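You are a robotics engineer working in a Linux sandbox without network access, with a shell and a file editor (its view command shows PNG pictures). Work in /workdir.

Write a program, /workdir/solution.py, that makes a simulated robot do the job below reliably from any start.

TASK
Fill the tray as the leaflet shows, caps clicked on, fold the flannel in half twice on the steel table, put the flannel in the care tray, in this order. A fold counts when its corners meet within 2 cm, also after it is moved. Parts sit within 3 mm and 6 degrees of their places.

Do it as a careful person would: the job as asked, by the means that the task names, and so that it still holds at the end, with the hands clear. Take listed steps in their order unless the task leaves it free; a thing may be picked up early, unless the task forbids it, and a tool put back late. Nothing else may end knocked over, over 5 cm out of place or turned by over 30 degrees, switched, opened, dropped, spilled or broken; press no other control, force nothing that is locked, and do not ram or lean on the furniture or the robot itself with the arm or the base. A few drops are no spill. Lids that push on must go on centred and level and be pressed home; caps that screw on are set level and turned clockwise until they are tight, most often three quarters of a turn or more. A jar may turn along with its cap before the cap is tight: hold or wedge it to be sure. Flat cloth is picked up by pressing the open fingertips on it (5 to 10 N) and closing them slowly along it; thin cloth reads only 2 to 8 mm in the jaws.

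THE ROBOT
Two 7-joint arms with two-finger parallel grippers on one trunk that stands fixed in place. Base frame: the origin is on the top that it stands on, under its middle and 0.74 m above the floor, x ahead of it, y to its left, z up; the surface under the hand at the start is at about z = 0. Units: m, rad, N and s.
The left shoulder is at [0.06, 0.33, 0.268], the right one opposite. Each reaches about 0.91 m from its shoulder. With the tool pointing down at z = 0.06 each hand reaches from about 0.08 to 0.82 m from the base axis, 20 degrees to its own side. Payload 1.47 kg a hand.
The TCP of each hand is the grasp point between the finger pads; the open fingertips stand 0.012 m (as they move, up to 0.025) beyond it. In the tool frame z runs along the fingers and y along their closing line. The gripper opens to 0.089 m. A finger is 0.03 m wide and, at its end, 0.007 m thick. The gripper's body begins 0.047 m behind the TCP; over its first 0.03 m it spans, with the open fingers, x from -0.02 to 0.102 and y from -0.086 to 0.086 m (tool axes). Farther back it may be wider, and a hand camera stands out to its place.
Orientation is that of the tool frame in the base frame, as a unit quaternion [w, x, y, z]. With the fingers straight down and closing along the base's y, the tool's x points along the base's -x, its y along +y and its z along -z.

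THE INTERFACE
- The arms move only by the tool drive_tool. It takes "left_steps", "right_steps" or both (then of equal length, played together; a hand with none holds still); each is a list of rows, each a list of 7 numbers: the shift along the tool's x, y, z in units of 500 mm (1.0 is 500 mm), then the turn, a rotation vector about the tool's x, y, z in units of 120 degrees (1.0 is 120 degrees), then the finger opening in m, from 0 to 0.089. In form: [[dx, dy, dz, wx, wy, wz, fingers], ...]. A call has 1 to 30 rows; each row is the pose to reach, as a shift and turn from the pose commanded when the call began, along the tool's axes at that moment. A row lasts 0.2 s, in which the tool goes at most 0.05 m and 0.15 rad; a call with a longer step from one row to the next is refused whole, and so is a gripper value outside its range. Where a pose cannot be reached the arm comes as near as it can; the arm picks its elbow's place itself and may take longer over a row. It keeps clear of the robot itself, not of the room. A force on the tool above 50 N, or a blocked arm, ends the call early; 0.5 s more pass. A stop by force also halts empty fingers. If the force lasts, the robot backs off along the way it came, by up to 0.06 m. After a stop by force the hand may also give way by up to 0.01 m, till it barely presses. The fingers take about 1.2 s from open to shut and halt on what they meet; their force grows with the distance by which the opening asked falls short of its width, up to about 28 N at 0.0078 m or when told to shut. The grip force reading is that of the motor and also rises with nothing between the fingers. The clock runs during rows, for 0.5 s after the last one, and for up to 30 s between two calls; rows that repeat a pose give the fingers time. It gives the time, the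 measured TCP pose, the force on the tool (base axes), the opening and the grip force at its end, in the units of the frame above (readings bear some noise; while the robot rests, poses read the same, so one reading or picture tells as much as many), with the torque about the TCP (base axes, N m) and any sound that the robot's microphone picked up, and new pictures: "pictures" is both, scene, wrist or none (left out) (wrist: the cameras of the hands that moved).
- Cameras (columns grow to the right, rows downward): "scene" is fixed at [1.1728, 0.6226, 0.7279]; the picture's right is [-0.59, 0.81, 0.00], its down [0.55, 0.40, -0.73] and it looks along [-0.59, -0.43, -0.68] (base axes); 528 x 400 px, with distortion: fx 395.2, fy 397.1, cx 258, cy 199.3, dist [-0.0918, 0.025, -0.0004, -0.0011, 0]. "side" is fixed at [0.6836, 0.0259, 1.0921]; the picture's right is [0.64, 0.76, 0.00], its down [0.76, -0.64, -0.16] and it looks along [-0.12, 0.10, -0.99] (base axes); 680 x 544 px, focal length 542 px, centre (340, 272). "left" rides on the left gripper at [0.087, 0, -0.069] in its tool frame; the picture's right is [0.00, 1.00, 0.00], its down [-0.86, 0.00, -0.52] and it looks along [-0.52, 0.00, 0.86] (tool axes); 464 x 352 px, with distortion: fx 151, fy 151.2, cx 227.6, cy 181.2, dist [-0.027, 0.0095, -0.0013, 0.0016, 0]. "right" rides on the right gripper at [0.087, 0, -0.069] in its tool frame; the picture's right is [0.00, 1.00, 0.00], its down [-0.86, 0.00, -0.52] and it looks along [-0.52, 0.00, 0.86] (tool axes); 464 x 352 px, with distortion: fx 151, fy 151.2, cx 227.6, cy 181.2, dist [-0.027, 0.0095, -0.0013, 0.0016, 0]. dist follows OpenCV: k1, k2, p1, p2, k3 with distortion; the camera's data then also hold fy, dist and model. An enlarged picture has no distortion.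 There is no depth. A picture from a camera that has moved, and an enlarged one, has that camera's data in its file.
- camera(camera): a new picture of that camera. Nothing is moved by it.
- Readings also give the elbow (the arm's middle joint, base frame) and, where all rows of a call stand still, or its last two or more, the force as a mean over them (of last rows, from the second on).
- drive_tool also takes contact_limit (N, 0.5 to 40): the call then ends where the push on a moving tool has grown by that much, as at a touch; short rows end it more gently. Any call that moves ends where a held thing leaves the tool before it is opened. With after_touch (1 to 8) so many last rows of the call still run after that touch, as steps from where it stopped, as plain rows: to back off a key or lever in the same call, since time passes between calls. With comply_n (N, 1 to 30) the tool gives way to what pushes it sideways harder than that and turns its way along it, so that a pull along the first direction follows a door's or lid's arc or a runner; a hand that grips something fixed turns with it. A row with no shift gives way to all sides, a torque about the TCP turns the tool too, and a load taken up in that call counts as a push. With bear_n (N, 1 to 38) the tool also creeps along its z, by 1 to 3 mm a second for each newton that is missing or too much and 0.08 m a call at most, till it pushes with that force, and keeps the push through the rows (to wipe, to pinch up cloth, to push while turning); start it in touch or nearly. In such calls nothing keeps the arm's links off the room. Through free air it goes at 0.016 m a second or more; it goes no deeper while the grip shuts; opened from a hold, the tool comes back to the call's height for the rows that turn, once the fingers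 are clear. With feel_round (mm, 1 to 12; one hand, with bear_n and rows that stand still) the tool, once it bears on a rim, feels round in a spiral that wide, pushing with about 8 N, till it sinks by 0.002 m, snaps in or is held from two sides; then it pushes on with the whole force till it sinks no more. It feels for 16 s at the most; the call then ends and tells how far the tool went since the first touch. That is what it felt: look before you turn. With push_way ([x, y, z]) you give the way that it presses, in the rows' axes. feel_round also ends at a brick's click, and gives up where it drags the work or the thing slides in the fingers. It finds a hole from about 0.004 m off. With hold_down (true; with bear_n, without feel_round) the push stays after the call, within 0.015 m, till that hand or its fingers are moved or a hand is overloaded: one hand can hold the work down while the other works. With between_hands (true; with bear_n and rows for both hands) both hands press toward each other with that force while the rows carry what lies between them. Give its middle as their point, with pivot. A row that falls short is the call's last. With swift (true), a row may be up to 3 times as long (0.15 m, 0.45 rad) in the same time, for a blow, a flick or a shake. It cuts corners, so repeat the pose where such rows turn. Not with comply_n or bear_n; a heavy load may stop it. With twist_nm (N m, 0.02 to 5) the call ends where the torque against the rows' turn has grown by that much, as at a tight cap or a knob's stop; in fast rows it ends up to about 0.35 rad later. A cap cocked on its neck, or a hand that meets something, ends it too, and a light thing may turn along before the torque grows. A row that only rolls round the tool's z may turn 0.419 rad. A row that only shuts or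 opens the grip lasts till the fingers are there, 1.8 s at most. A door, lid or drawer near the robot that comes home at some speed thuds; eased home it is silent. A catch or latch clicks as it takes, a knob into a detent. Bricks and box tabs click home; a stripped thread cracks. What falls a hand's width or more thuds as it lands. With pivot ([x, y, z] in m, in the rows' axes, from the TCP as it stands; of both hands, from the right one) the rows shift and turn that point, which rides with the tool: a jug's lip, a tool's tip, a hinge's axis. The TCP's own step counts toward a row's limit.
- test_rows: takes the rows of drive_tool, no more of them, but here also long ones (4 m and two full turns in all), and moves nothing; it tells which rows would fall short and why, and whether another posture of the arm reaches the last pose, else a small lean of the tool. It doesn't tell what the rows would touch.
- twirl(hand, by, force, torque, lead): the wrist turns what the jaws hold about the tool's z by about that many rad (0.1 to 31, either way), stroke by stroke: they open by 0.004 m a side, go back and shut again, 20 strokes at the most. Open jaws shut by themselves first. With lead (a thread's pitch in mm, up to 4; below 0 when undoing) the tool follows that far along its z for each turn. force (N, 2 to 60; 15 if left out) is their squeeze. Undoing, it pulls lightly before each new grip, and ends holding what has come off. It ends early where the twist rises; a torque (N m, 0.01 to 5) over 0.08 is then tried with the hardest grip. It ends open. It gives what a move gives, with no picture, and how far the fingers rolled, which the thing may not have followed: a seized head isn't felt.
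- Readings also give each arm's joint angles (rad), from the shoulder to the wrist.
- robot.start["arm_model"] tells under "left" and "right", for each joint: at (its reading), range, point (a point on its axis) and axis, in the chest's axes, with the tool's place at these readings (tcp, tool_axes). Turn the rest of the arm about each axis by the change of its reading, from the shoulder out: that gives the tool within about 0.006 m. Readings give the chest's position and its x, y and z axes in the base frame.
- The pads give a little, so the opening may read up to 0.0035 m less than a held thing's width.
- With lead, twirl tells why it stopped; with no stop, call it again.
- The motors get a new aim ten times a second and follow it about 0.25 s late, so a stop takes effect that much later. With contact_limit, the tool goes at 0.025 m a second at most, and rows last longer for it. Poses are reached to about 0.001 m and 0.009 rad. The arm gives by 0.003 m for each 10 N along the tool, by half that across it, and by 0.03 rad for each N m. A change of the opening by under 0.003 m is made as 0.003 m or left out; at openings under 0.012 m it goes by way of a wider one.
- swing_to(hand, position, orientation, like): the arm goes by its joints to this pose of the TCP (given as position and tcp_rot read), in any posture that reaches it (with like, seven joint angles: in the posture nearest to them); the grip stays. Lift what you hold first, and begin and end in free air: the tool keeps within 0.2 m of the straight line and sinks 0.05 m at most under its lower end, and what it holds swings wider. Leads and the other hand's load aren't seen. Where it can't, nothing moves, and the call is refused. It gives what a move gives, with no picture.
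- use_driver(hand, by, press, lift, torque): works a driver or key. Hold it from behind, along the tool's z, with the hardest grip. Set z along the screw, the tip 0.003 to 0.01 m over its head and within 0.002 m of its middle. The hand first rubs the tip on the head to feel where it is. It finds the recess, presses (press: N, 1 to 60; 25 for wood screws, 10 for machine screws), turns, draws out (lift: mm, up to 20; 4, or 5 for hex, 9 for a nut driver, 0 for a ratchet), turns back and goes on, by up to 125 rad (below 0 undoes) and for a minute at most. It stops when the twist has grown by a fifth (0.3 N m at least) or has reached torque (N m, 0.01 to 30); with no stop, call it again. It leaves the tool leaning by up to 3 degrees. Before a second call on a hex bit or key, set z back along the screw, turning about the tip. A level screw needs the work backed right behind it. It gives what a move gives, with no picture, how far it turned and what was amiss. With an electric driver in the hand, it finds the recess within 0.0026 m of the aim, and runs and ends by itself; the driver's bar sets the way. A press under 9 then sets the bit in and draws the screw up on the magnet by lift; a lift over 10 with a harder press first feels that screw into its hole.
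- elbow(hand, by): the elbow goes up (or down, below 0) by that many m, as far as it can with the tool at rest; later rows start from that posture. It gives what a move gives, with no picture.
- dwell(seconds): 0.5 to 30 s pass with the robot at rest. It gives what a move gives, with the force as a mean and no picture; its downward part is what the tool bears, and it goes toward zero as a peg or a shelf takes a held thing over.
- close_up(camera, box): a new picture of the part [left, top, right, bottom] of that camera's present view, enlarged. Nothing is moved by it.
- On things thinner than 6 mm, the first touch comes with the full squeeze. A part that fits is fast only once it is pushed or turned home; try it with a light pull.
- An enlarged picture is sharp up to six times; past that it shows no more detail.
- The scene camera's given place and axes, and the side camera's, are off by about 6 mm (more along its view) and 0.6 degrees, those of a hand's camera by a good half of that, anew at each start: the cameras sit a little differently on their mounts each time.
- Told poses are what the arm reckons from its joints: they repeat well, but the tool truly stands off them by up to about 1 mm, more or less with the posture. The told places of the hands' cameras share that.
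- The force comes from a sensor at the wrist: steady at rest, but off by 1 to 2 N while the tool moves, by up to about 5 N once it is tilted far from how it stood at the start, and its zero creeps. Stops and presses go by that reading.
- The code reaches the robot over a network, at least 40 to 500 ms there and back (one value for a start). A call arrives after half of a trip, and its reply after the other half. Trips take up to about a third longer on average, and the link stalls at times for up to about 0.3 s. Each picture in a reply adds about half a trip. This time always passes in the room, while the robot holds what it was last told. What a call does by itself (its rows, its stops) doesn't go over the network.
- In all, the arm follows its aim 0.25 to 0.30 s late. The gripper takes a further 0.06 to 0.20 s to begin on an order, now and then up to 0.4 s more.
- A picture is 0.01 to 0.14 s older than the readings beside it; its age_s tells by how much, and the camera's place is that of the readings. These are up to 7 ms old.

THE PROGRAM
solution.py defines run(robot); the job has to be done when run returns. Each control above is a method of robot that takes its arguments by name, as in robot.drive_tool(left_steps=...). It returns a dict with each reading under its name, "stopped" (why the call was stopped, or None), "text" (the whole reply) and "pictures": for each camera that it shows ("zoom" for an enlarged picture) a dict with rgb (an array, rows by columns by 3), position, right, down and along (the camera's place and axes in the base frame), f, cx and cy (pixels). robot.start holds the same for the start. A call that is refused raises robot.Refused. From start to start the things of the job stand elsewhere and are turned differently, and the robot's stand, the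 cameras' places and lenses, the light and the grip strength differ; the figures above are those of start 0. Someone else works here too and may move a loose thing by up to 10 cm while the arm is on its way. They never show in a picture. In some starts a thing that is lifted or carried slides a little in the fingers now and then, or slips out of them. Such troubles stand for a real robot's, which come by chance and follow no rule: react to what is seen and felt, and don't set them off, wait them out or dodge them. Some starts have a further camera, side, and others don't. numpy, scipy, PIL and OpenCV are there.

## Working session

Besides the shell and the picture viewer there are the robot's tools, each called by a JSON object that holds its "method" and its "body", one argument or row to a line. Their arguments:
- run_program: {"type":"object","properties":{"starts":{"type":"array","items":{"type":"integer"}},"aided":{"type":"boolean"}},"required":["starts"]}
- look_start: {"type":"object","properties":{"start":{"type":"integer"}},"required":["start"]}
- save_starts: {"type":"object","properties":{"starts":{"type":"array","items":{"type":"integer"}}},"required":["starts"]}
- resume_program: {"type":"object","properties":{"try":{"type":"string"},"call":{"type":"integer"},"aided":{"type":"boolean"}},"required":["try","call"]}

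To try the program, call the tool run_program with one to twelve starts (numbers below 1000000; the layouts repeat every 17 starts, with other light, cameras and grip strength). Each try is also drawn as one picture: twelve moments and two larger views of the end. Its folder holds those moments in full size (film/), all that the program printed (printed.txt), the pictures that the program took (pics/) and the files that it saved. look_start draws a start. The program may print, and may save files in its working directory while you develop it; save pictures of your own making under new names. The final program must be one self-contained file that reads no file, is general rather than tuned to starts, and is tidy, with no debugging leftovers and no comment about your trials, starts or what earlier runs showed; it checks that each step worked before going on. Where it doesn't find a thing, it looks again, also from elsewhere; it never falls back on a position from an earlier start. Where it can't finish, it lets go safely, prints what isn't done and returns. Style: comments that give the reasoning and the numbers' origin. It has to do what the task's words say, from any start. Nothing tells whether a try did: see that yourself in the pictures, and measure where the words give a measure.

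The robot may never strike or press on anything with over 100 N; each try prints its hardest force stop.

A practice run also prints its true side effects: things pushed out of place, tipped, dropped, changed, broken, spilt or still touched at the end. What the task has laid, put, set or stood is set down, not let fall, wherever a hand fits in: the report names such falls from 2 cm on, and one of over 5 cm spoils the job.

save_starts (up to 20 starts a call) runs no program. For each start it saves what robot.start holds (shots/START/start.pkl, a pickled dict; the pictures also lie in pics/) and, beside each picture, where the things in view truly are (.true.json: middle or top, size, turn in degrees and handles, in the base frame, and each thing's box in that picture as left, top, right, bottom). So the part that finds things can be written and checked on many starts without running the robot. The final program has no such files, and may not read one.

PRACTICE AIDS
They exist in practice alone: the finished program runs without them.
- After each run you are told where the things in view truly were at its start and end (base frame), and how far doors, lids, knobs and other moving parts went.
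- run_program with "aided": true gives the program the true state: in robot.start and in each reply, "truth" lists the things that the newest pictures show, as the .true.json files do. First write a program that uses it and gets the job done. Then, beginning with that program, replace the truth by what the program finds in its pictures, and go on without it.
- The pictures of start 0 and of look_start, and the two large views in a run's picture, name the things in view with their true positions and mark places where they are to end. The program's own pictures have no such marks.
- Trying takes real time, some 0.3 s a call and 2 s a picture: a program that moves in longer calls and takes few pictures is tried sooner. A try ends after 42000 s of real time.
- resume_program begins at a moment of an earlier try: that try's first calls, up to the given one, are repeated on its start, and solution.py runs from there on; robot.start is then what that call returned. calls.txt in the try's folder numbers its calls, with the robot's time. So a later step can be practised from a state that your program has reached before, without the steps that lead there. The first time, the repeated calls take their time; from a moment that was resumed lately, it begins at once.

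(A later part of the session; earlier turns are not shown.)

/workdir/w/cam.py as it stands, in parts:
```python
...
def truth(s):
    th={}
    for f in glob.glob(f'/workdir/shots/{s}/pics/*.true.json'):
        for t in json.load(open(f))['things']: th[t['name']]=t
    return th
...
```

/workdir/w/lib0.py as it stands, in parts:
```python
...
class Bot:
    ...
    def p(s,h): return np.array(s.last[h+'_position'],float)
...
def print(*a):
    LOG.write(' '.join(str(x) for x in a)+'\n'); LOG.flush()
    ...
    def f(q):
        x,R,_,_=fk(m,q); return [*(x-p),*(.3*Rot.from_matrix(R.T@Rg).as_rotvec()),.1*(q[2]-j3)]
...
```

View /workdir/w/m1.png

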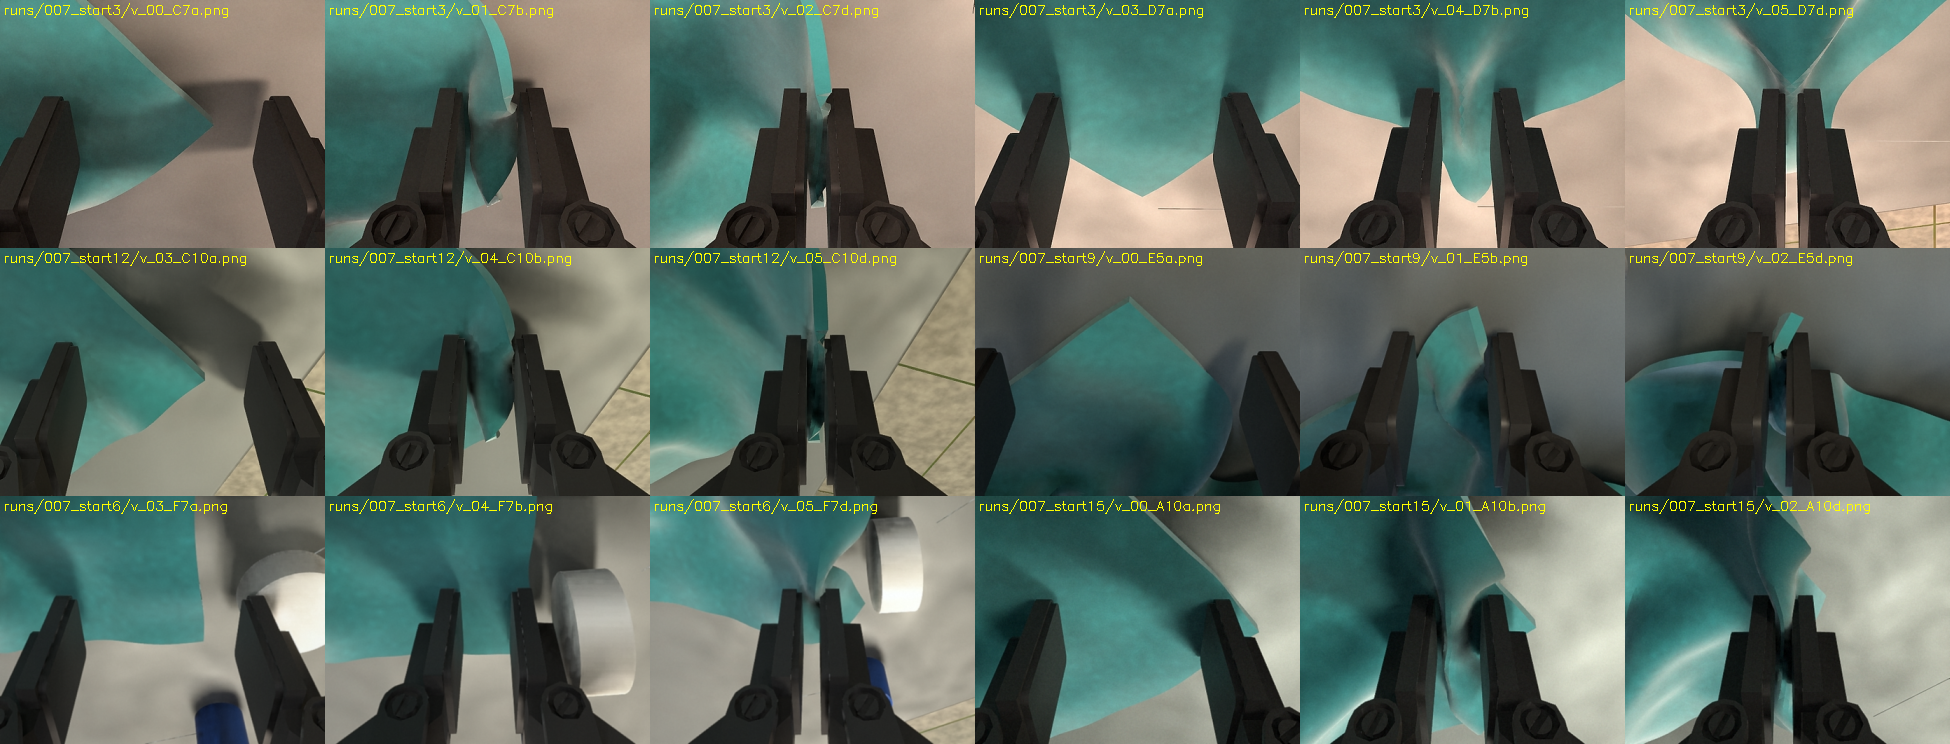

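```bash
cd /workdir; ls; ls w runs
```

```text
pics
runs
shots
solution.py
start0
w
runs:
002_start0
003_start0
004_start7
005_start18
005_start19
005_start22
005_start28
005_start32
005_start34
006_start1
006_start11
006_start12
006_start15
006_start2
006_start3
006_start6
006_start9
007_start1
007_start10
007_start12
007_start15
007_start2
007_start3
007_start6
007_start9

w:
arm.py
cam.py
cl0.py
e1.py
e2.py
e3.py
e4.py
keys.py
lib0.py
m1.png
m2.png
mont.py
```

```bash
cd /workdir; cat w/lib0.py; cat w/keys.py; cat w/cl0.py
```

```text
import numpy as np, cv2, time
from scipy.spatial.transform import Rotation as Rot
np.set_printoptions(precision=4,suppress=True,linewidth=160)
SH={'left':np.array([.06,.33]),'right':np.array([.06,-.33])}
D=np.diag([1.,-1,-1])
rad=np.radians
def Rof(yaw,pitch=0,roll=0):
    return Rot.from_euler('z',yaw).as_matrix()@D@Rot.from_euler('YX',[pitch,roll]).as_matrix()
def wrap(a): return (a+np.pi)%(2*np.pi)-np.pi
class Bot:
    def __init__(s,robot):
        s.r=robot; s.last=dict(robot.start); s.w={h:min(.089,robot.start[h+'_width']) for h in SH}; s.truth={}
        s.note(robot.start)
    def note(s,r):
        s.last.update({k:v for k,v in r.items() if k!='pictures'})
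        for t in r.get('truth') or []: s.truth[t['name']]=t
        return r
    def p(s,h): return np.array(s.last[h+'_position'],float)
    def R(s,h):
        q=s.last[h+'_tcp_rot']; return Rot.from_quat([*q[1:],q[0]]).as_matrix()
    def F(s,h): return np.array(s.last[h+'_force'],float)
    def az(s,h,p): d=np.asarray(p)[:2]-SH[h]; return np.arctan2(d[1],d[0])
    def yaw(s,h):
        R=s.R(h); y=np.arctan2(R[0,1],-R[1,1])
        g=s.az(h,s.p(h))+(1 if h=='left' else -1)*s.last[h+'_joint angles'][6]
        return g+wrap(y-g)
    def state(s,h):
        y=s.yaw(h); e=Rot.from_matrix(Rof(y).T@s.R(h)).as_euler('YXZ')
        return np.array([*s.p(h),y,e[0],e[1],s.w[h]])
    def go(s,paths,step=.045,turn=.14,hold=0,**kw):
        """paths: hand -> list of [x,y,z,yaw,pitch,roll,w] (nan/None keeps)"""
        cur={h:s.state(h) for h in paths}; seq={h:[] for h in paths}
        for k in range(len(next(iter(paths.values())))):
            tg={}
            for h in paths:
                t=np.array([np.nan if v is None else v for v in paths[h][k]],float); tg[h]=np.where(np.isnan(t),cur[h],t)
            n=max(1,*[int(np.ceil(max(np.linalg.norm((tg[h]-cur[h])[:3])/step,np.abs((tg[h]-cur[h])[3:6]).sum()/turn))) for h in paths])
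            for h in paths:
                seq[h]+=[cur[h]+(tg[h]-cur[h])*(i+1)/n for i in range(n)]; cur[h]=tg[h]
        for h in paths: seq[h]+=[cur[h]]*hold
        N=len(next(iter(seq.values()))); i=0; pics=kw.pop('pictures',None)
        while i<N:
            j=min(N,i+30)
            for h in paths:
                y0=s.yaw(h)
                while abs(seq[h][j-1][3]-y0)>2.9: j-=1
            args={}
            for h in paths:
                p0,R0=s.p(h),s.R(h)
                args[h+'_steps']=[[*(R0.T@(q[:3]-p0)/.5).tolist(),*(Rot.from_matrix(R0.T@Rof(*q[3:6])).as_rotvec()/rad(120)).tolist(),float(np.clip(q[6],0,.089))] for q in seq[h][i:j]]
                s.w[h]=seq[h][j-1][6]
            if j==N and pics: args['pictures']=pics
            r=s.note(s.r.drive_tool(**args,**kw)); i=j
            if r['stopped']: print('STOP',r['stopped']); break
        return r
    def to(s,h,x=None,y=None,z=None,yaw=None,pitch=None,roll=None,w=None,**kw):
        return s.go({h:[[x,y,z,yaw,pitch,roll,w]]},**kw)
    def grip(s,h,w,**kw):
        s.w[h]=w; return s.note(s.r.drive_tool(**{h+'_steps':[[0,0,0,0,0,0,w]]},**kw))
    def cam(s,c): return s.note(s.r.camera(camera=c))['pictures'][c]
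    def zoom(s,c,box): return s.note(s.r.close_up(camera=c,box=[int(v) for v in box]))['pictures']['zoom']
    def say(s,h,tag=''):
        print(tag,h,'t',s.last['t'],'p',s.p(h),'ypr',np.degrees(s.state(h)[3:6]).round(1),'F',s.F(h),'w',s.last[h+'_width'],s.last[h+'_grip_force'])
    def cloth(s,tag=''):
        f=s.truth.get('flannel'); print(tag,f['own_corners'],f['lies_open'],f['top_z'],{k:v for k,v in f.items() if k not in('name','centre','corners','own_corners','lies_open','top_z','box')})
    def campose(s,h):
        R=s.R(h); c=dict(s.r.start['pictures'][h]); R0=Rot.from_quat(np.roll(s.r.start[h+'_tcp_rot'],-1)).as_matrix()
        c['position']=s.p(h)+R@np.array([.087,0,-.069]); c['right']=R[:,1]; c['down']=R@np.array([-.8557,0,-.5174]); c['along']=R@np.array([-.5174,0,.8557])
        return c
    def look(s,h,X,r):
        c=s.campose(h) if h in SH else s.r.start['pictures'][h]; H,W=c['rgb'].shape[:2]
        uv=proj(c,X); d=(np.asarray(X)-c['position'])@c['along']; k=max(c['f']*r/d,H/12); kx=k*W/H
        return s.zoom(h,[max(0,uv[0]-kx),max(0,uv[1]-k),min(W,uv[0]+kx),min(H,uv[1]+k)])
def proj(p,X):
    X=np.asarray(X,float); d=X-p['position']
    z=d@p['along']; x=d@p['right']/z; y=d@p['down']/z
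    if 'dist' in p:
        k1,k2,p1,p2,k3=p['dist']; r2=x*x+y*y; s=1+k1*r2+k2*r2*r2+k3*r2**3
        x,y=x*s+2*p1*x*y+p2*(r2+2*x*x), y*s+p1*(r2+2*y*y)+2*p2*x*y
    return np.stack([p['f']*x+p['cx'],p.get('fy',p['f'])*y+p['cy']],-1)
def e2(a): return np.array([np.cos(a),np.sin(a)])
def campose_to(C,yaw,pitch,w=None):
    return [*(np.array(C)-Rof(yaw,pitch)@np.array([.087,0,-.069])),yaw,pitch,0,w]
def UV(u,v): return u*e2(rad(45))+v*e2(rad(135))
LOG=open('log.txt','w')
def print(*a):
    LOG.write(' '.join(str(x) for x in a)+'\n'); LOG.flush()
def toUV(p): p=np.asarray(p)[...,:2]; return np.stack([p@e2(rad(45)),p@e2(rad(135))],-1)
def fk(m,q):
    R=np.eye(3); t=np.array([0,0,.268]); P=[];A=[]
    for p,a,d in zip(np.array(m['point']),np.array(m['axis']),np.asarray(q)-m['at']):
        P.append(R@p+t); A.append(R@a); Q=Rot.from_rotvec(a/np.linalg.norm(a)*d).as_matrix(); t=t+R@(p-Q@p); R=R@Q
    return R@m['tcp']+t, R@np.array(m['tool_axes']).T, np.array(P), np.array(A)
def ik(m,h,p,yaw,pitch,roll,j3):
    from scipy.optimize import least_squares
    sg=1 if h=='right' else -1; az=np.arctan2(p[1]-SH[h][1],p[0]-SH[h][0]); Rg=Rof(yaw,pitch,roll)
    def f(q):
        x,R,_,_=fk(m,q); return [*(x-p),*(.3*Rot.from_matrix(R.T@Rg).as_rotvec()),.1*(q[2]-j3)]
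    r=least_squares(f,[sg*az,.3,j3,1.8,0,1.2,-sg*(yaw-az)]); return r.x,np.abs(r.fun).max()
def quat(R): return np.roll(Rot.from_matrix(R).as_quat(),1).tolist()
KEYS={0: [0.3508, 0.302, 0.4586, -0.0616], 1: [0.438, 0.468, 0.4627, 0.0104], 2: [0.4226, 0.3989, 0.4621, 0.0252], 3: [0.4123, 0.4532, 0.4626, -0.0096], 4: [0.4383, 0.3677, 0.4622, -0.0215], 5: [0.2493, 0.683, 0.3908, -0.0373], 6: [0.3478, 0.3058, 0.3826, -0.0823], 7: [0.3705, 0.3818, 0.3871, 0.0625], 8: [0.2418, 0.687, 0.4621, 0.0015], 9: [0.4017, 0.4993, 0.389, 0.0479], 10: [0.3975, 0.3452, 0.4617, -0.0319], 11: [0.23, 0.6923, 0.4628, 0.0129], 12: [0.4607, 0.3944, 0.4624, 0.016], 13: [0.5017, 0.4167, 0.4606, -0.0459], 14: [0.3666, 0.2825, 0.3853, -0.0702], 15: [0.4604, 0.4468, 0.3904, 0.0307], 16: [0.4681, 0.4495, 0.3869, -0.0598]}
def layout(robot):
    v=np.array(list(robot.start['left_position'][:2])+list(robot.start['right_position'][:2])); return min(KEYS,key=lambda k:np.abs(v-KEYS[k]).sum())
N=None
def nearyaw(b,h,P,yaw,mod=2*np.pi,off=0):
    az=b.az(h,P)+off; return az+(yaw-az+mod/2)%mod-mod/2
def prep(b):
    """dev only: set posture, move caps near the flannel into the tray"""
    b.go({'left':[[N,N,.37,N,N,N,.06]],'right':[[N,N,.33,N,N,N,N],[.25,-.42,.30,rad(60),0,0,N]]})
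    m=b.r.start['arm_model']['left']; p=np.array([.45,.15,.33]); q,e=ik(m,'left',p,rad(-45),0,0,-.3)
    b.to('left',*p,rad(-45))
    b.note(b.r.swing_to(hand='left',position=p.tolist(),orientation=quat(Rof(rad(-45))),like=q.tolist())); print('swing',q,b.last['left_joint angles'],b.last['left_elbow'],b.last['t'])
    b.cam('left'); I=np.array(b.truth['care tray inside']['top']); k=0
    for n,t in list(b.truth.items()):
        if n.endswith('cap') and toUV(t['centre'])[0]<.44:
            P=t['centre'][:2]; y=b.az('left',P); Q=I[:2]+UV(.085,-.07+.036*k); k+=1
            b.go({'left':[[*P,.11,y,0,0,.06],[*P,.028,y,0,0,.06]]}); b.grip('left',0)
            b.go({'left':[[*P,.13,y,0,0,0],[*Q,.13,rad(-45),0,0,0],[*Q,.034,N,0,0,0]]}); b.grip('left',.06); b.to('left',z=.14)
    print('prep done',b.last['t'],b.last['left_joint angles'])
def pinch(b,hs,w0,f=7,n=4,pics=None):
    rows=[[0,0,0,0,0,0,w] for w in [w0]*3+list(np.linspace(w0,0,n+1)[1:])+[0]]
    kw={'pictures':pics} if pics else {}
    r=b.note(b.r.drive_tool(**{h+'_steps':rows for h in hs},bear_n=f,**kw))
    if r['stopped']: print('STOP',r['stopped'])
    for h in hs: b.w[h]=0; b.say(h,'pinch')
def OC(b): return np.array(b.truth['flannel']['own_corners'])
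def shot(b,tag,C,r=.2):
    p=b.look('scene',np.array(C,float),r); cv2.imwrite(f'v_{len(SHOTS):02d}_{tag}.png',p['rgb'][:,:,::-1]); SHOTS.append(tag)
    oc=OC(b); print(tag,'t',b.last['t'],'uvz',np.c_[toUV(oc),oc[:,2]].round(3).tolist(),b.truth['flannel']['lies_open'],b.truth['flannel']['top_z'],'w',b.last['left_width'],b.last['right_width'])
def wshot(b,h,tag,r=.05):
    p=b.look(h,b.p(h)+b.R(h)@[0,0,.025],r); cv2.imwrite(f'v_{len(SHOTS):02d}_{tag}.png',p['rgb'][:,:,::-1]); SHOTS.append(tag)
SHOTS=[]
def site(b):
    T=b.truth['steel table']; vmin=toUV(T['top'])[1]-.345; tr=b.truth['care tray']; a=rad(tr['yaw'])
    um=min(toUV(np.array(tr['centre'][:2])+i*.125*e2(a)+j*.1375*e2(a+np.pi/2))[0] for i in(-1,1) for j in(-1,1))
    return min(um-.175,.24),vmin+.175
def flatten(b,i,j,w0=.035,d=.025):
    oc=OC(b); cen=np.array(b.truth['flannel']['centre'])[:2]
    if toUV(oc[i])[0]<toUV(oc[j])[0]: i,j=j,i
    e=(oc[i]-oc[j])[:2]; e/=np.linalg.norm(e); n=np.array([-e[1],e[0]]); n*=np.sign(n@(cen-oc[i][:2]))
    PL=oc[i][:2]-.02*e+d*n; PR=oc[j][:2]+.02*e+d*n; a=np.arctan2(e[1],e[0])
    yl=nearyaw(b,'left',PL,a); yr=nearyaw(b,'right',PR,a); print('yaws',np.degrees([yl,yr]))
    b.go({'left':[[N,N,.15,N,N,N,w0],[*PL,.13,yl,0,0,w0],[*PL,oc[i][2]+.033,yl,0,0,w0]],'right':[[N,N,.2,N,N,N,w0],[*PR,.13,yr,0,0,w0],[*PR,oc[j][2]+.033,yr,0,0,w0]]})
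    pinch(b,SH,w0); wshot(b,'left','pinchL'); wshot(b,'right','pinchR')
    u,v=site(b); y=rad(45); yl=yl+wrap(y-yl); yr=yr+wrap(y-yr)
    def both(hw,v,z): return [*UV(u+hw,v),z,yl,0,0,0],[*UV(u-hw,v),z,yr,0,0,0]
    def go(pts,**kw):
        P=[both(*p) for p in pts]; return b.go({'left':[p[0] for p in P],'right':[p[1] for p in P]},**kw)
    b.go({h:[[N,N,.2,N,N,N,N]] for h in SH},step=.035)
    go([(.105,v+.1,.36)],step=.035); shot(b,'hang',[*UV(u,v+.1),.2])
    go([(.155,v+.1,.36)],step=.005,contact_limit=2); b.say('left'); b.say('right'); hw=np.linalg.norm(b.p('left')-b.p('right'))/2-.002; print('hw',hw)
    go([(hw,v+.15,.36)],step=.03); shot(b,'taut',[*UV(u,v+.1),.2])
    go([(hw,v+.15,.30),(hw,v-.08,.06),(hw,v-.125,.04)],step=.03); shot(b,'laid',[*UV(u,v),.02])
    b.go({h:[[N,N,N,N,N,N,.045]] for h in SH},hold=1); b.go({h:[[N,N,.13,N,N,N,N]] for h in SH}); shot(b,'flat',[*UV(u,v),.02])
    return i,j
def teal(p):
    L=np.log(cv2.GaussianBlur(p['rgb'].astype(np.float32),(0,0),.8)+8); return L[...,1]-.65*L[...,0]-.35*L[...,2]
def bisector(p,c,r=.04):
    g=np.dstack(np.meshgrid(np.arange(-r,r,.001),np.arange(-r,r,.001))); X=np.dstack([g+c[:2],np.full(g.shape[:2],c[2])]); uv=proj(p,X).astype(np.float32)
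    m=(cv2.remap(teal(p),uv[...,0],uv[...,1],1)>.3)&(np.linalg.norm(g,axis=2)<r); d=g[m].mean(0); return np.arctan2(d[1],d[0])
def swivel(m,q):
    x,R,P,A=fk(m,q); s=np.array([.06,.33,.268]); a=P[4]-s; a/=np.linalg.norm(a); e=P[3]-s; e-=a*(e@a)
    up=np.array([0,0,1.])-a*a[2]; up/=np.linalg.norm(up); return round(np.degrees(np.arctan2(e@np.cross(up,a),e@up)))
```

```bash
cd /workdir; cat w/e3.py; cat w/e4.py; cat w/cam.py; cat w/arm.py; cat w/mont.py
```

```text
def run(robot):
    b=Bot(robot); k=layout(robot); prep(b)
    w0,d,d2={1:(.035,.025,.03),2:(.035,.012,.015),3:(.05,.01,.01),6:(.025,.016,.02),9:(.05,.03,.035),11:(.035,.002,.005),12:(.025,.008,.02),15:(.05,.02,.02)}[k]
    print('variant',k,w0,d,d2)
    i,j=flatten(b,2,3)
    if b.truth['flannel']['lies_open']<.85: return
    oc=OC(b)[:,:2]; o=np.argsort(toUV(oc)[:,1]); A=sorted(oc[o[:2]],key=lambda p:-toUV(p)[0]); B=sorted(oc[o[2:]],key=lambda p:-toUV(p)[0])
    un=lambda x:x/np.linalg.norm(x)
    paths={};st={}
    for h,a,c,ao,co in (('left',A[0],B[0],A[1],B[1]),('right',A[1],B[1],A[0],B[0])):
        e=un(ao-a); n=un(c-a); P=a+.016*e+d*n; Q=c+.016*un(co-c)-(d+.012)*n
        y=np.arctan2(e[1],e[0]); y=b.yaw(h)+(y-b.yaw(h)+np.pi/2)%np.pi-np.pi/2
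        st[h]=[[*P,.07,y,0,0,w0],[*P,.036,y,0,0,w0]]
        paths[h]=[[*(P+(Q-P)*s),z,y,0,0,0] for s,z in((.08,.07),(.42,.145),(.58,.145),(.9,.07),(1,.042))]
    b.go(st); pinch(b,SH,w0); wshot(b,'right','f1pinch')
    b.go({h:p[:2] for h,p in paths.items()},step=.025); wshot(b,'right','f1up',.07)
    b.go({h:p[2:] for h,p in paths.items()},step=.025); C=[*oc.mean(0),.02]; shot(b,'f1down',C)
    b.go({h:[[N,N,N,N,N,N,.045]] for h in SH},hold=1); b.go({'left':[[N,N,.13,N,N,N,N],[.45,.2,.25,N,N,N,N]],'right':[[N,N,.13,N,N,N,N]]*2}); shot(b,'fold1',C)
    oc=OC(b)[:,:2]; o=np.argsort(toUV(oc)[:,0]); a=oc[o[:2]].mean(0); c=oc[o[2:]].mean(0); n=un(c-a); e=np.array([n[1],-n[0]])
    h='right'; P=a+.065*e+d2*n; Q=c+.065*e-(d2+.012)*n; y=nearyaw(b,h,P,np.arctan2(e[1],e[0]))
    b.go({h:[[*P,.09,y,0,0,w0+.01],[*P,.042,y,0,0,w0+.01]]}); pinch(b,[h],w0+.01); wshot(b,h,'f2pinch')
    pa=[[*(P+(Q-P)*s),z,y,0,0,0] for s,z in((.08,.07),(.42,.145),(.58,.145),(.9,.08),(1,.055))]
    b.go({h:pa[:2]},step=.025); shot(b,'f2up',C); b.go({h:pa[2:]},step=.025); shot(b,'f2down',C)
    b.go({h:[[N,N,N,N,N,N,.055]]},hold=1); b.to(h,z=.2); shot(b,'fold2',C); wshot(b,h,'top',.05)
def run(robot):
    b=Bot(robot); k=layout(robot); m=robot.start['arm_model']['left']; h='right'
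    def el(tag): print(tag,b.last['t'],swivel(m,b.last['left_joint angles']),b.last['left_joint angles'][:3],b.last['left_elbow'][2])
    b.go({'left':[[N,N,.37,N,N,N,N],[.58,.30,.33,rad(-45),0,0,N],[.66,.33,.25,rad(-45),0,0,N]]}); el('out')
    if k in(1,6,9,13):
        for by in(.2,-.02,.2): r=b.note(robot.elbow(hand='left',by=by)); el(f'elbow {by}')
        print(r['text'].split('\n')[-1])
    else:
        q,e=ik(m,'left',b.p('left'),rad(-45),0,0,-.6)
        try: r=b.note(robot.swing_to(hand='left',position=b.p('left').tolist(),orientation=quat(Rof(rad(-45))),like=q.tolist())); el('swing')
        except robot.Refused as e: print('refused',e)
    # name: closing direction from the bisector, centre along bisector, centre across, opening
    V={'A':(0,.045,0,.05),'B':(0,.055,0,.07),'C':(0,.015,0,.06),'D':(90,.035,0,.05),'E':(90,.025,0,.08),'F':(45,.028,0,.06),'G':(0,.035,0,.03),'H':(45,.045,0,.04)}
    plan={1:('A7','C7','G7'),2:('B7','E7','H7'),3:('C7','D7','A10'),6:('D7','F7','B5'),9:('E5','A5','F10'),10:('F7','B10','C4'),12:('H7','C10','D10'),15:('A10','G10','E10')}[k]
    for v in plan:
        ang,al,ac,w0=V[v[0]]; F=float(v[1:]); c=OC(b)[3]
        b.go({h:[[N,N,.12,N,N,N,.089],[*c[:2],.12,N,0,0,.089]]}); p=b.look(h,c,.08); c=OC(b)[3]; a=bisector(p,c)
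        P=c[:2]+al*e2(a); y=nearyaw(b,h,P,a+rad(ang)+np.pi/2,np.pi)
        b.go({h:[[*P,.08,y,0,0,w0],[*P,.036,y,0,0,w0]]}); t=b.last['t']
        b.note(robot.drive_tool(right_steps=[[0,0,0,0,0,0,w0]]*3,bear_n=F)); s=f"{v} corner z {c[2]} | touch dt {b.last['t']-t:.1f} z {b.p(h)[2]:.4f} F {b.F(h)[2]}"; wshot(b,h,v+'a',.045)
        ws=list(np.linspace(w0,0,int(w0/.004)+1)[1:]); n=len(ws)*2//3
        for part,tag in((ws[:n],'b'),(ws[n:]+[0],'c')):
            t=b.last['t']; b.note(robot.drive_tool(right_steps=[[0,0,0,0,0,0,w] for w in part],bear_n=F)); b.w[h]=part[-1]
            s+=f" | dt {b.last['t']-t:.1f} z {b.p(h)[2]:.4f} F {b.F(h)[2]} w {b.last['right_width']}"
            if tag=='b': wshot(b,h,v+tag,.045)
        b.to(h,z=.07,step=.02); wshot(b,h,v+'d',.045); print(s,'| lifted w',b.last['right_width'],'corner',OC(b)[3]-b.p(h))
        b.to(h,z=.036,step=.02); b.grip(h,.06)
import numpy as np, cv2, json, glob, pickle
def load(path):
    p=json.load(open(path.replace('.png','.json')))
    p={k:(np.array(v,float) if isinstance(v,list) else v) for k,v in p.items()}
    p['rgb']=cv2.imread(path)[:,:,::-1].copy(); return p
def proj(p,X):
    X=np.asarray(X,float); d=X-p['position']
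    z=d@p['along']; x=d@p['right']/z; y=d@p['down']/z
    if 'dist' in p:
        k1,k2,p1,p2,k3=p['dist']; r2=x*x+y*y; s=1+k1*r2+k2*r2*r2+k3*r2**3
        x,y=x*s+2*p1*x*y+p2*(r2+2*x*x), y*s+p1*(r2+2*y*y)+2*p2*x*y
    return np.stack([p['f']*x+p['cx'],p.get('fy',p['f'])*y+p['cy']],-1)
def truth(s):
    th={}
    for f in glob.glob(f'/workdir/shots/{s}/pics/*.true.json'):
        for t in json.load(open(f))['things']: th[t['name']]=t
    return th
def ortho(p,x0,x1,y0,y1,z=0,res=0.001):
    xs=np.arange(x1,x0,-res); ys=np.arange(y1,y0,-res)
    X=np.stack(np.meshgrid(xs,ys,indexing='ij')+(np.full((len(xs),len(ys)),z),),-1) if False else np.dstack([*np.meshgrid(xs,ys,indexing='ij'),np.full((len(xs),len(ys)),z)])
    uv=proj(p,X).astype(np.float32)
    return cv2.remap(p['rgb'],uv[...,0],uv[...,1],cv2.INTER_LINEAR)
import sys,pickle; sys.path.insert(0,'/workdir/w'); import numpy as np
from scipy.spatial.transform import Rotation as Rot
from scipy.optimize import least_squares
exec(open('/workdir/w/lib0.py').read().replace("LOG=open('log.txt','w')","LOG=sys.stdout"))
from cam import truth
def swivel(m,q):
    x,R,P,A=fk(m,q); s=np.array([.06,.33,.268]); a=P[4]-s; a/=np.linalg.norm(a); e=P[3]-s; e-=a*(e@a)
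    up=np.array([0,0,1.])-a*a[2]; up/=np.linalg.norm(up); return np.degrees(np.arctan2(e@np.cross(up,a),e@up))
def track(m,q,s0,s1,n=40):
    q=np.array(q,float); out=[]
    for k in range(1,n+1):
        s=np.array(s0)+(np.array(s1)-s0)*k/n; p=s[:3]; R=Rof(*s[3:6])
        for _ in range(2):
            x,Rc,P,A=fk(m,q); J=np.vstack([np.cross(A,x-P).T,A.T]); q=q+np.linalg.pinv(J)@np.r_[p-x,Rot.from_matrix(R@Rc.T).as_rotvec()]
        out.append(q)
    return out
def caps(m,q):
    x,R,P,A=fk(m,q); s=np.array([P[0][0],P[0][1],.268]); ua=P[2]-s; ua/=np.linalg.norm(ua); fa=A[4]*np.sign(A[4]@(P[4]-P[3])); a2=A[1];a4=A[3]
    C=[(s+.02*a2,s-.03*a2,.047),(s-.062*a2,s-.062*a2+.11*ua,.045),(s+.11*ua-.06*a2,s+.11*ua+.008*a2,.048),(s+.11*ua,P[2],.047),(P[3]-.06*a4,P[3]+.06*a4,.047),(P[3]+.06*a4,P[4]-.2*fa+.03*a4,.04),(P[3]-.06*a4,P[4]-.2*fa-.03*a4,.04),(P[4]-.2*fa,P[4],.04)]
    return C
def clear(m,q,L):
    a=rad(L['yaw']); u=np.array([*e2(a),0]); v=np.array([*e2(a+np.pi/2),0]); o=np.array([*L['centre'][:2],0])-.0965*v; w=(.134*v+[0,0,.265])/.297
    out=[]
    for A,B,r in caps(m,q):
        X=A+np.linspace(0,1,8)[:,None]*(B-A)-o; Y=np.clip(X@u,-.21,.21)[:,None]*u+np.clip(X@w,0,.297)[:,None]*w; out.append(np.linalg.norm(X-Y,axis=1).min()-r)
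    return np.array(out)
def iks(m,p,yaw,pitch,sw):
    az=np.arctan2(p[1]-.33,p[0]-.06); Rg=Rof(yaw,pitch,0)
    def f(q):
        x,R,_,_=fk(m,q); return [*(x-p),*(.3*Rot.from_matrix(R.T@Rg).as_rotvec()),.002*(swivel(m,q)-sw)]
    r=least_squares(f,[-az,.5,0,1.6,0,1.2,yaw-az]); return r.x,np.abs(r.fun).max()
def start(s): return pickle.load(open(f'/workdir/shots/{s}/start.pkl','rb'))
import sys,cv2,numpy as np
def mont(files,out,cols=3,scale=1.0,labels=None):
    ims=[cv2.imread(f) if isinstance(f,str) else f for f in files]
    ims=[cv2.resize(i,None,fx=scale,fy=scale,interpolation=cv2.INTER_CUBIC if scale>1 else cv2.INTER_AREA) for i in ims]
    h=max(i.shape[0] for i in ims);w=max(i.shape[1] for i in ims)
    rows=(len(ims)+cols-1)//cols
    M=np.zeros((rows*h,cols*w,3),np.uint8)
    for k,i in enumerate(ims):
        r,c=divmod(k,cols);M[r*h:r*h+i.shape[0],c*w:c*w+i.shape[1]]=i
        t=labels[k] if labels else (files[k][-40:] if isinstance(files[k],str) else str(k))
        cv2.putText(M,t,(c*w+3,r*h+14),0,0.45,(0,255,255),1)
    cv2.imwrite(out,M)
if __name__=='__main__':
    mont(sys.argv[4:],sys.argv[1],int(sys.argv[2]),float(sys.argv[3]))
```

View /workdir/start0/pics/000_scene.png

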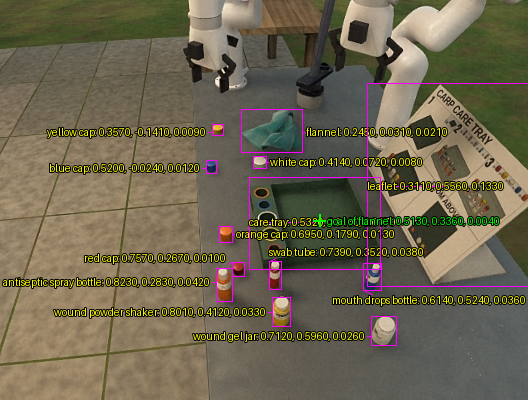

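```bash
cd /workdir; python3 - <<'E'
import sys; sys.path.insert(0,'w')
from cam import *
import numpy as np
def uv(p): p=np.array(p)[...,:2]; return np.stack([p@[.7071,.7071],p@[-.7071,.7071]],-1)
for s in range(17):
    t=truth(s); f=t['flannel']
    print(s,'edge',round(uv(t['steel table']['top'])[1]-.345,3),'tu',round(uv(t['steel table']['top'])[0],3),'fl',uv(f['centre']).round(2),'c2',uv(f['own_corners'][2]).round(2),f['own_corners'][2][2],'c3',uv(f['own_corners'][3]).round(2),f['own_corners'][3][2],'tray',uv(t['care tray']['centre']).round(2),t['care tray']['yaw'])
    print('    ',' '.join(f"{n.split()[0][:2]}{'c' if 'cap' in n else 'B'}{uv(x['centre']).round(2)}" for n,x in t.items() if n not in('flannel','steel table','care tray','care tray inside') and 'centre' in x and 'leaflet' not in n and 'socket' not in n))
print(json.dumps(truth(0),indent=0)[:200]); print(truth(0).keys()); print(truth(0)['flannel'])
E
```

```text
0 edge -0.4 tu 0.4 fl [ 0.2  -0.15] c2 [ 0.23 -0.12] 0.058 c3 [ 0.18 -0.28] 0.003 tray [ 0.6  -0.15] 45.0
     anB[ 0.78 -0.38] moB[ 0.8  -0.06] woB[ 0.92 -0.08] woB[ 0.86 -0.28] swB[ 0.77 -0.27] orc[ 0.62 -0.36] blc[ 0.35 -0.38] whc[ 0.34 -0.24] yec[ 0.15 -0.35] rec[ 0.72 -0.35]
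1 edge -0.4 tu 0.4 fl [ 0.14 -0.26] c2 [ 0.27 -0.19] 0.021 c3 [ 0.11 -0.38] 0.003 tray [ 0.59 -0.14] -142.0
     anB[ 0.76 -0.35] moB[ 0.77 -0.19] woB[ 0.77 -0.29] woB[ 0.92 -0.01] swB[ 0.78 -0.12] orc[ 0.24 -0.33] blc[ 0.33 -0.23] whc[ 0.38 -0.29] yec[ 0.45 -0.36] rec[ 0.53 -0.33]
2 edge -0.4 tu 0.4 fl [ 0.17 -0.28] c2 [ 0.32 -0.22] 0.032 c3 [ 0.14 -0.4 ] 0.003 tray [ 0.49 -0.16] 144.0
     anB[ 0.87 -0.14] moB[ 0.74 -0.03] woB[ 0.72 -0.09] woB[ 0.88 -0.3 ] swB[ 0.7  -0.18] orc[ 0.75 -0.21] blc[ 0.76 -0.27] whc[ 0.54 -0.36] yec[ 0.43 -0.39] rec[ 0.67 -0.34]
3 edge -0.4 tu 0.4 fl [ 0.18 -0.18] c2 [ 0.31 -0.11] 0.003 c3 [ 0.17 -0.3 ] 0.003 tray [ 0.6  -0.15] 45.0
     anB[ 0.93 -0.17] moB[ 0.62 -0.34] woB[ 0.88 -0.25] woB[ 0.79 -0.04] swB[ 0.82 -0.19] orc[ 0.32 -0.27] blc[ 0.43 -0.27] whc[ 0.34 -0.11] yec[ 0.39 -0.36] rec[ 0.44 -0.38]
4 edge -0.45 tu 0.35 fl [ 0.13 -0.28] c2 [ 0.21 -0.16] 0.011 c3 [ 0.1  -0.39] 0.016 tray [ 0.55 -0.2 ] 45.0
     anB[ 0.73 -0.19] moB[ 0.75 -0.12] woB[ 0.81 -0.18] woB[ 0.81 -0.06] swB[ 0.75 -0.07] orc[ 0.8  -0.32] blc[ 0.72 -0.29] whc[ 0.38 -0.31] yec[ 0.28 -0.32] rec[ 0.58 -0.44]Traceback (most recent call last):
  File "<stdin>", line 7, in <module>
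KeyError: 'care tray'
```

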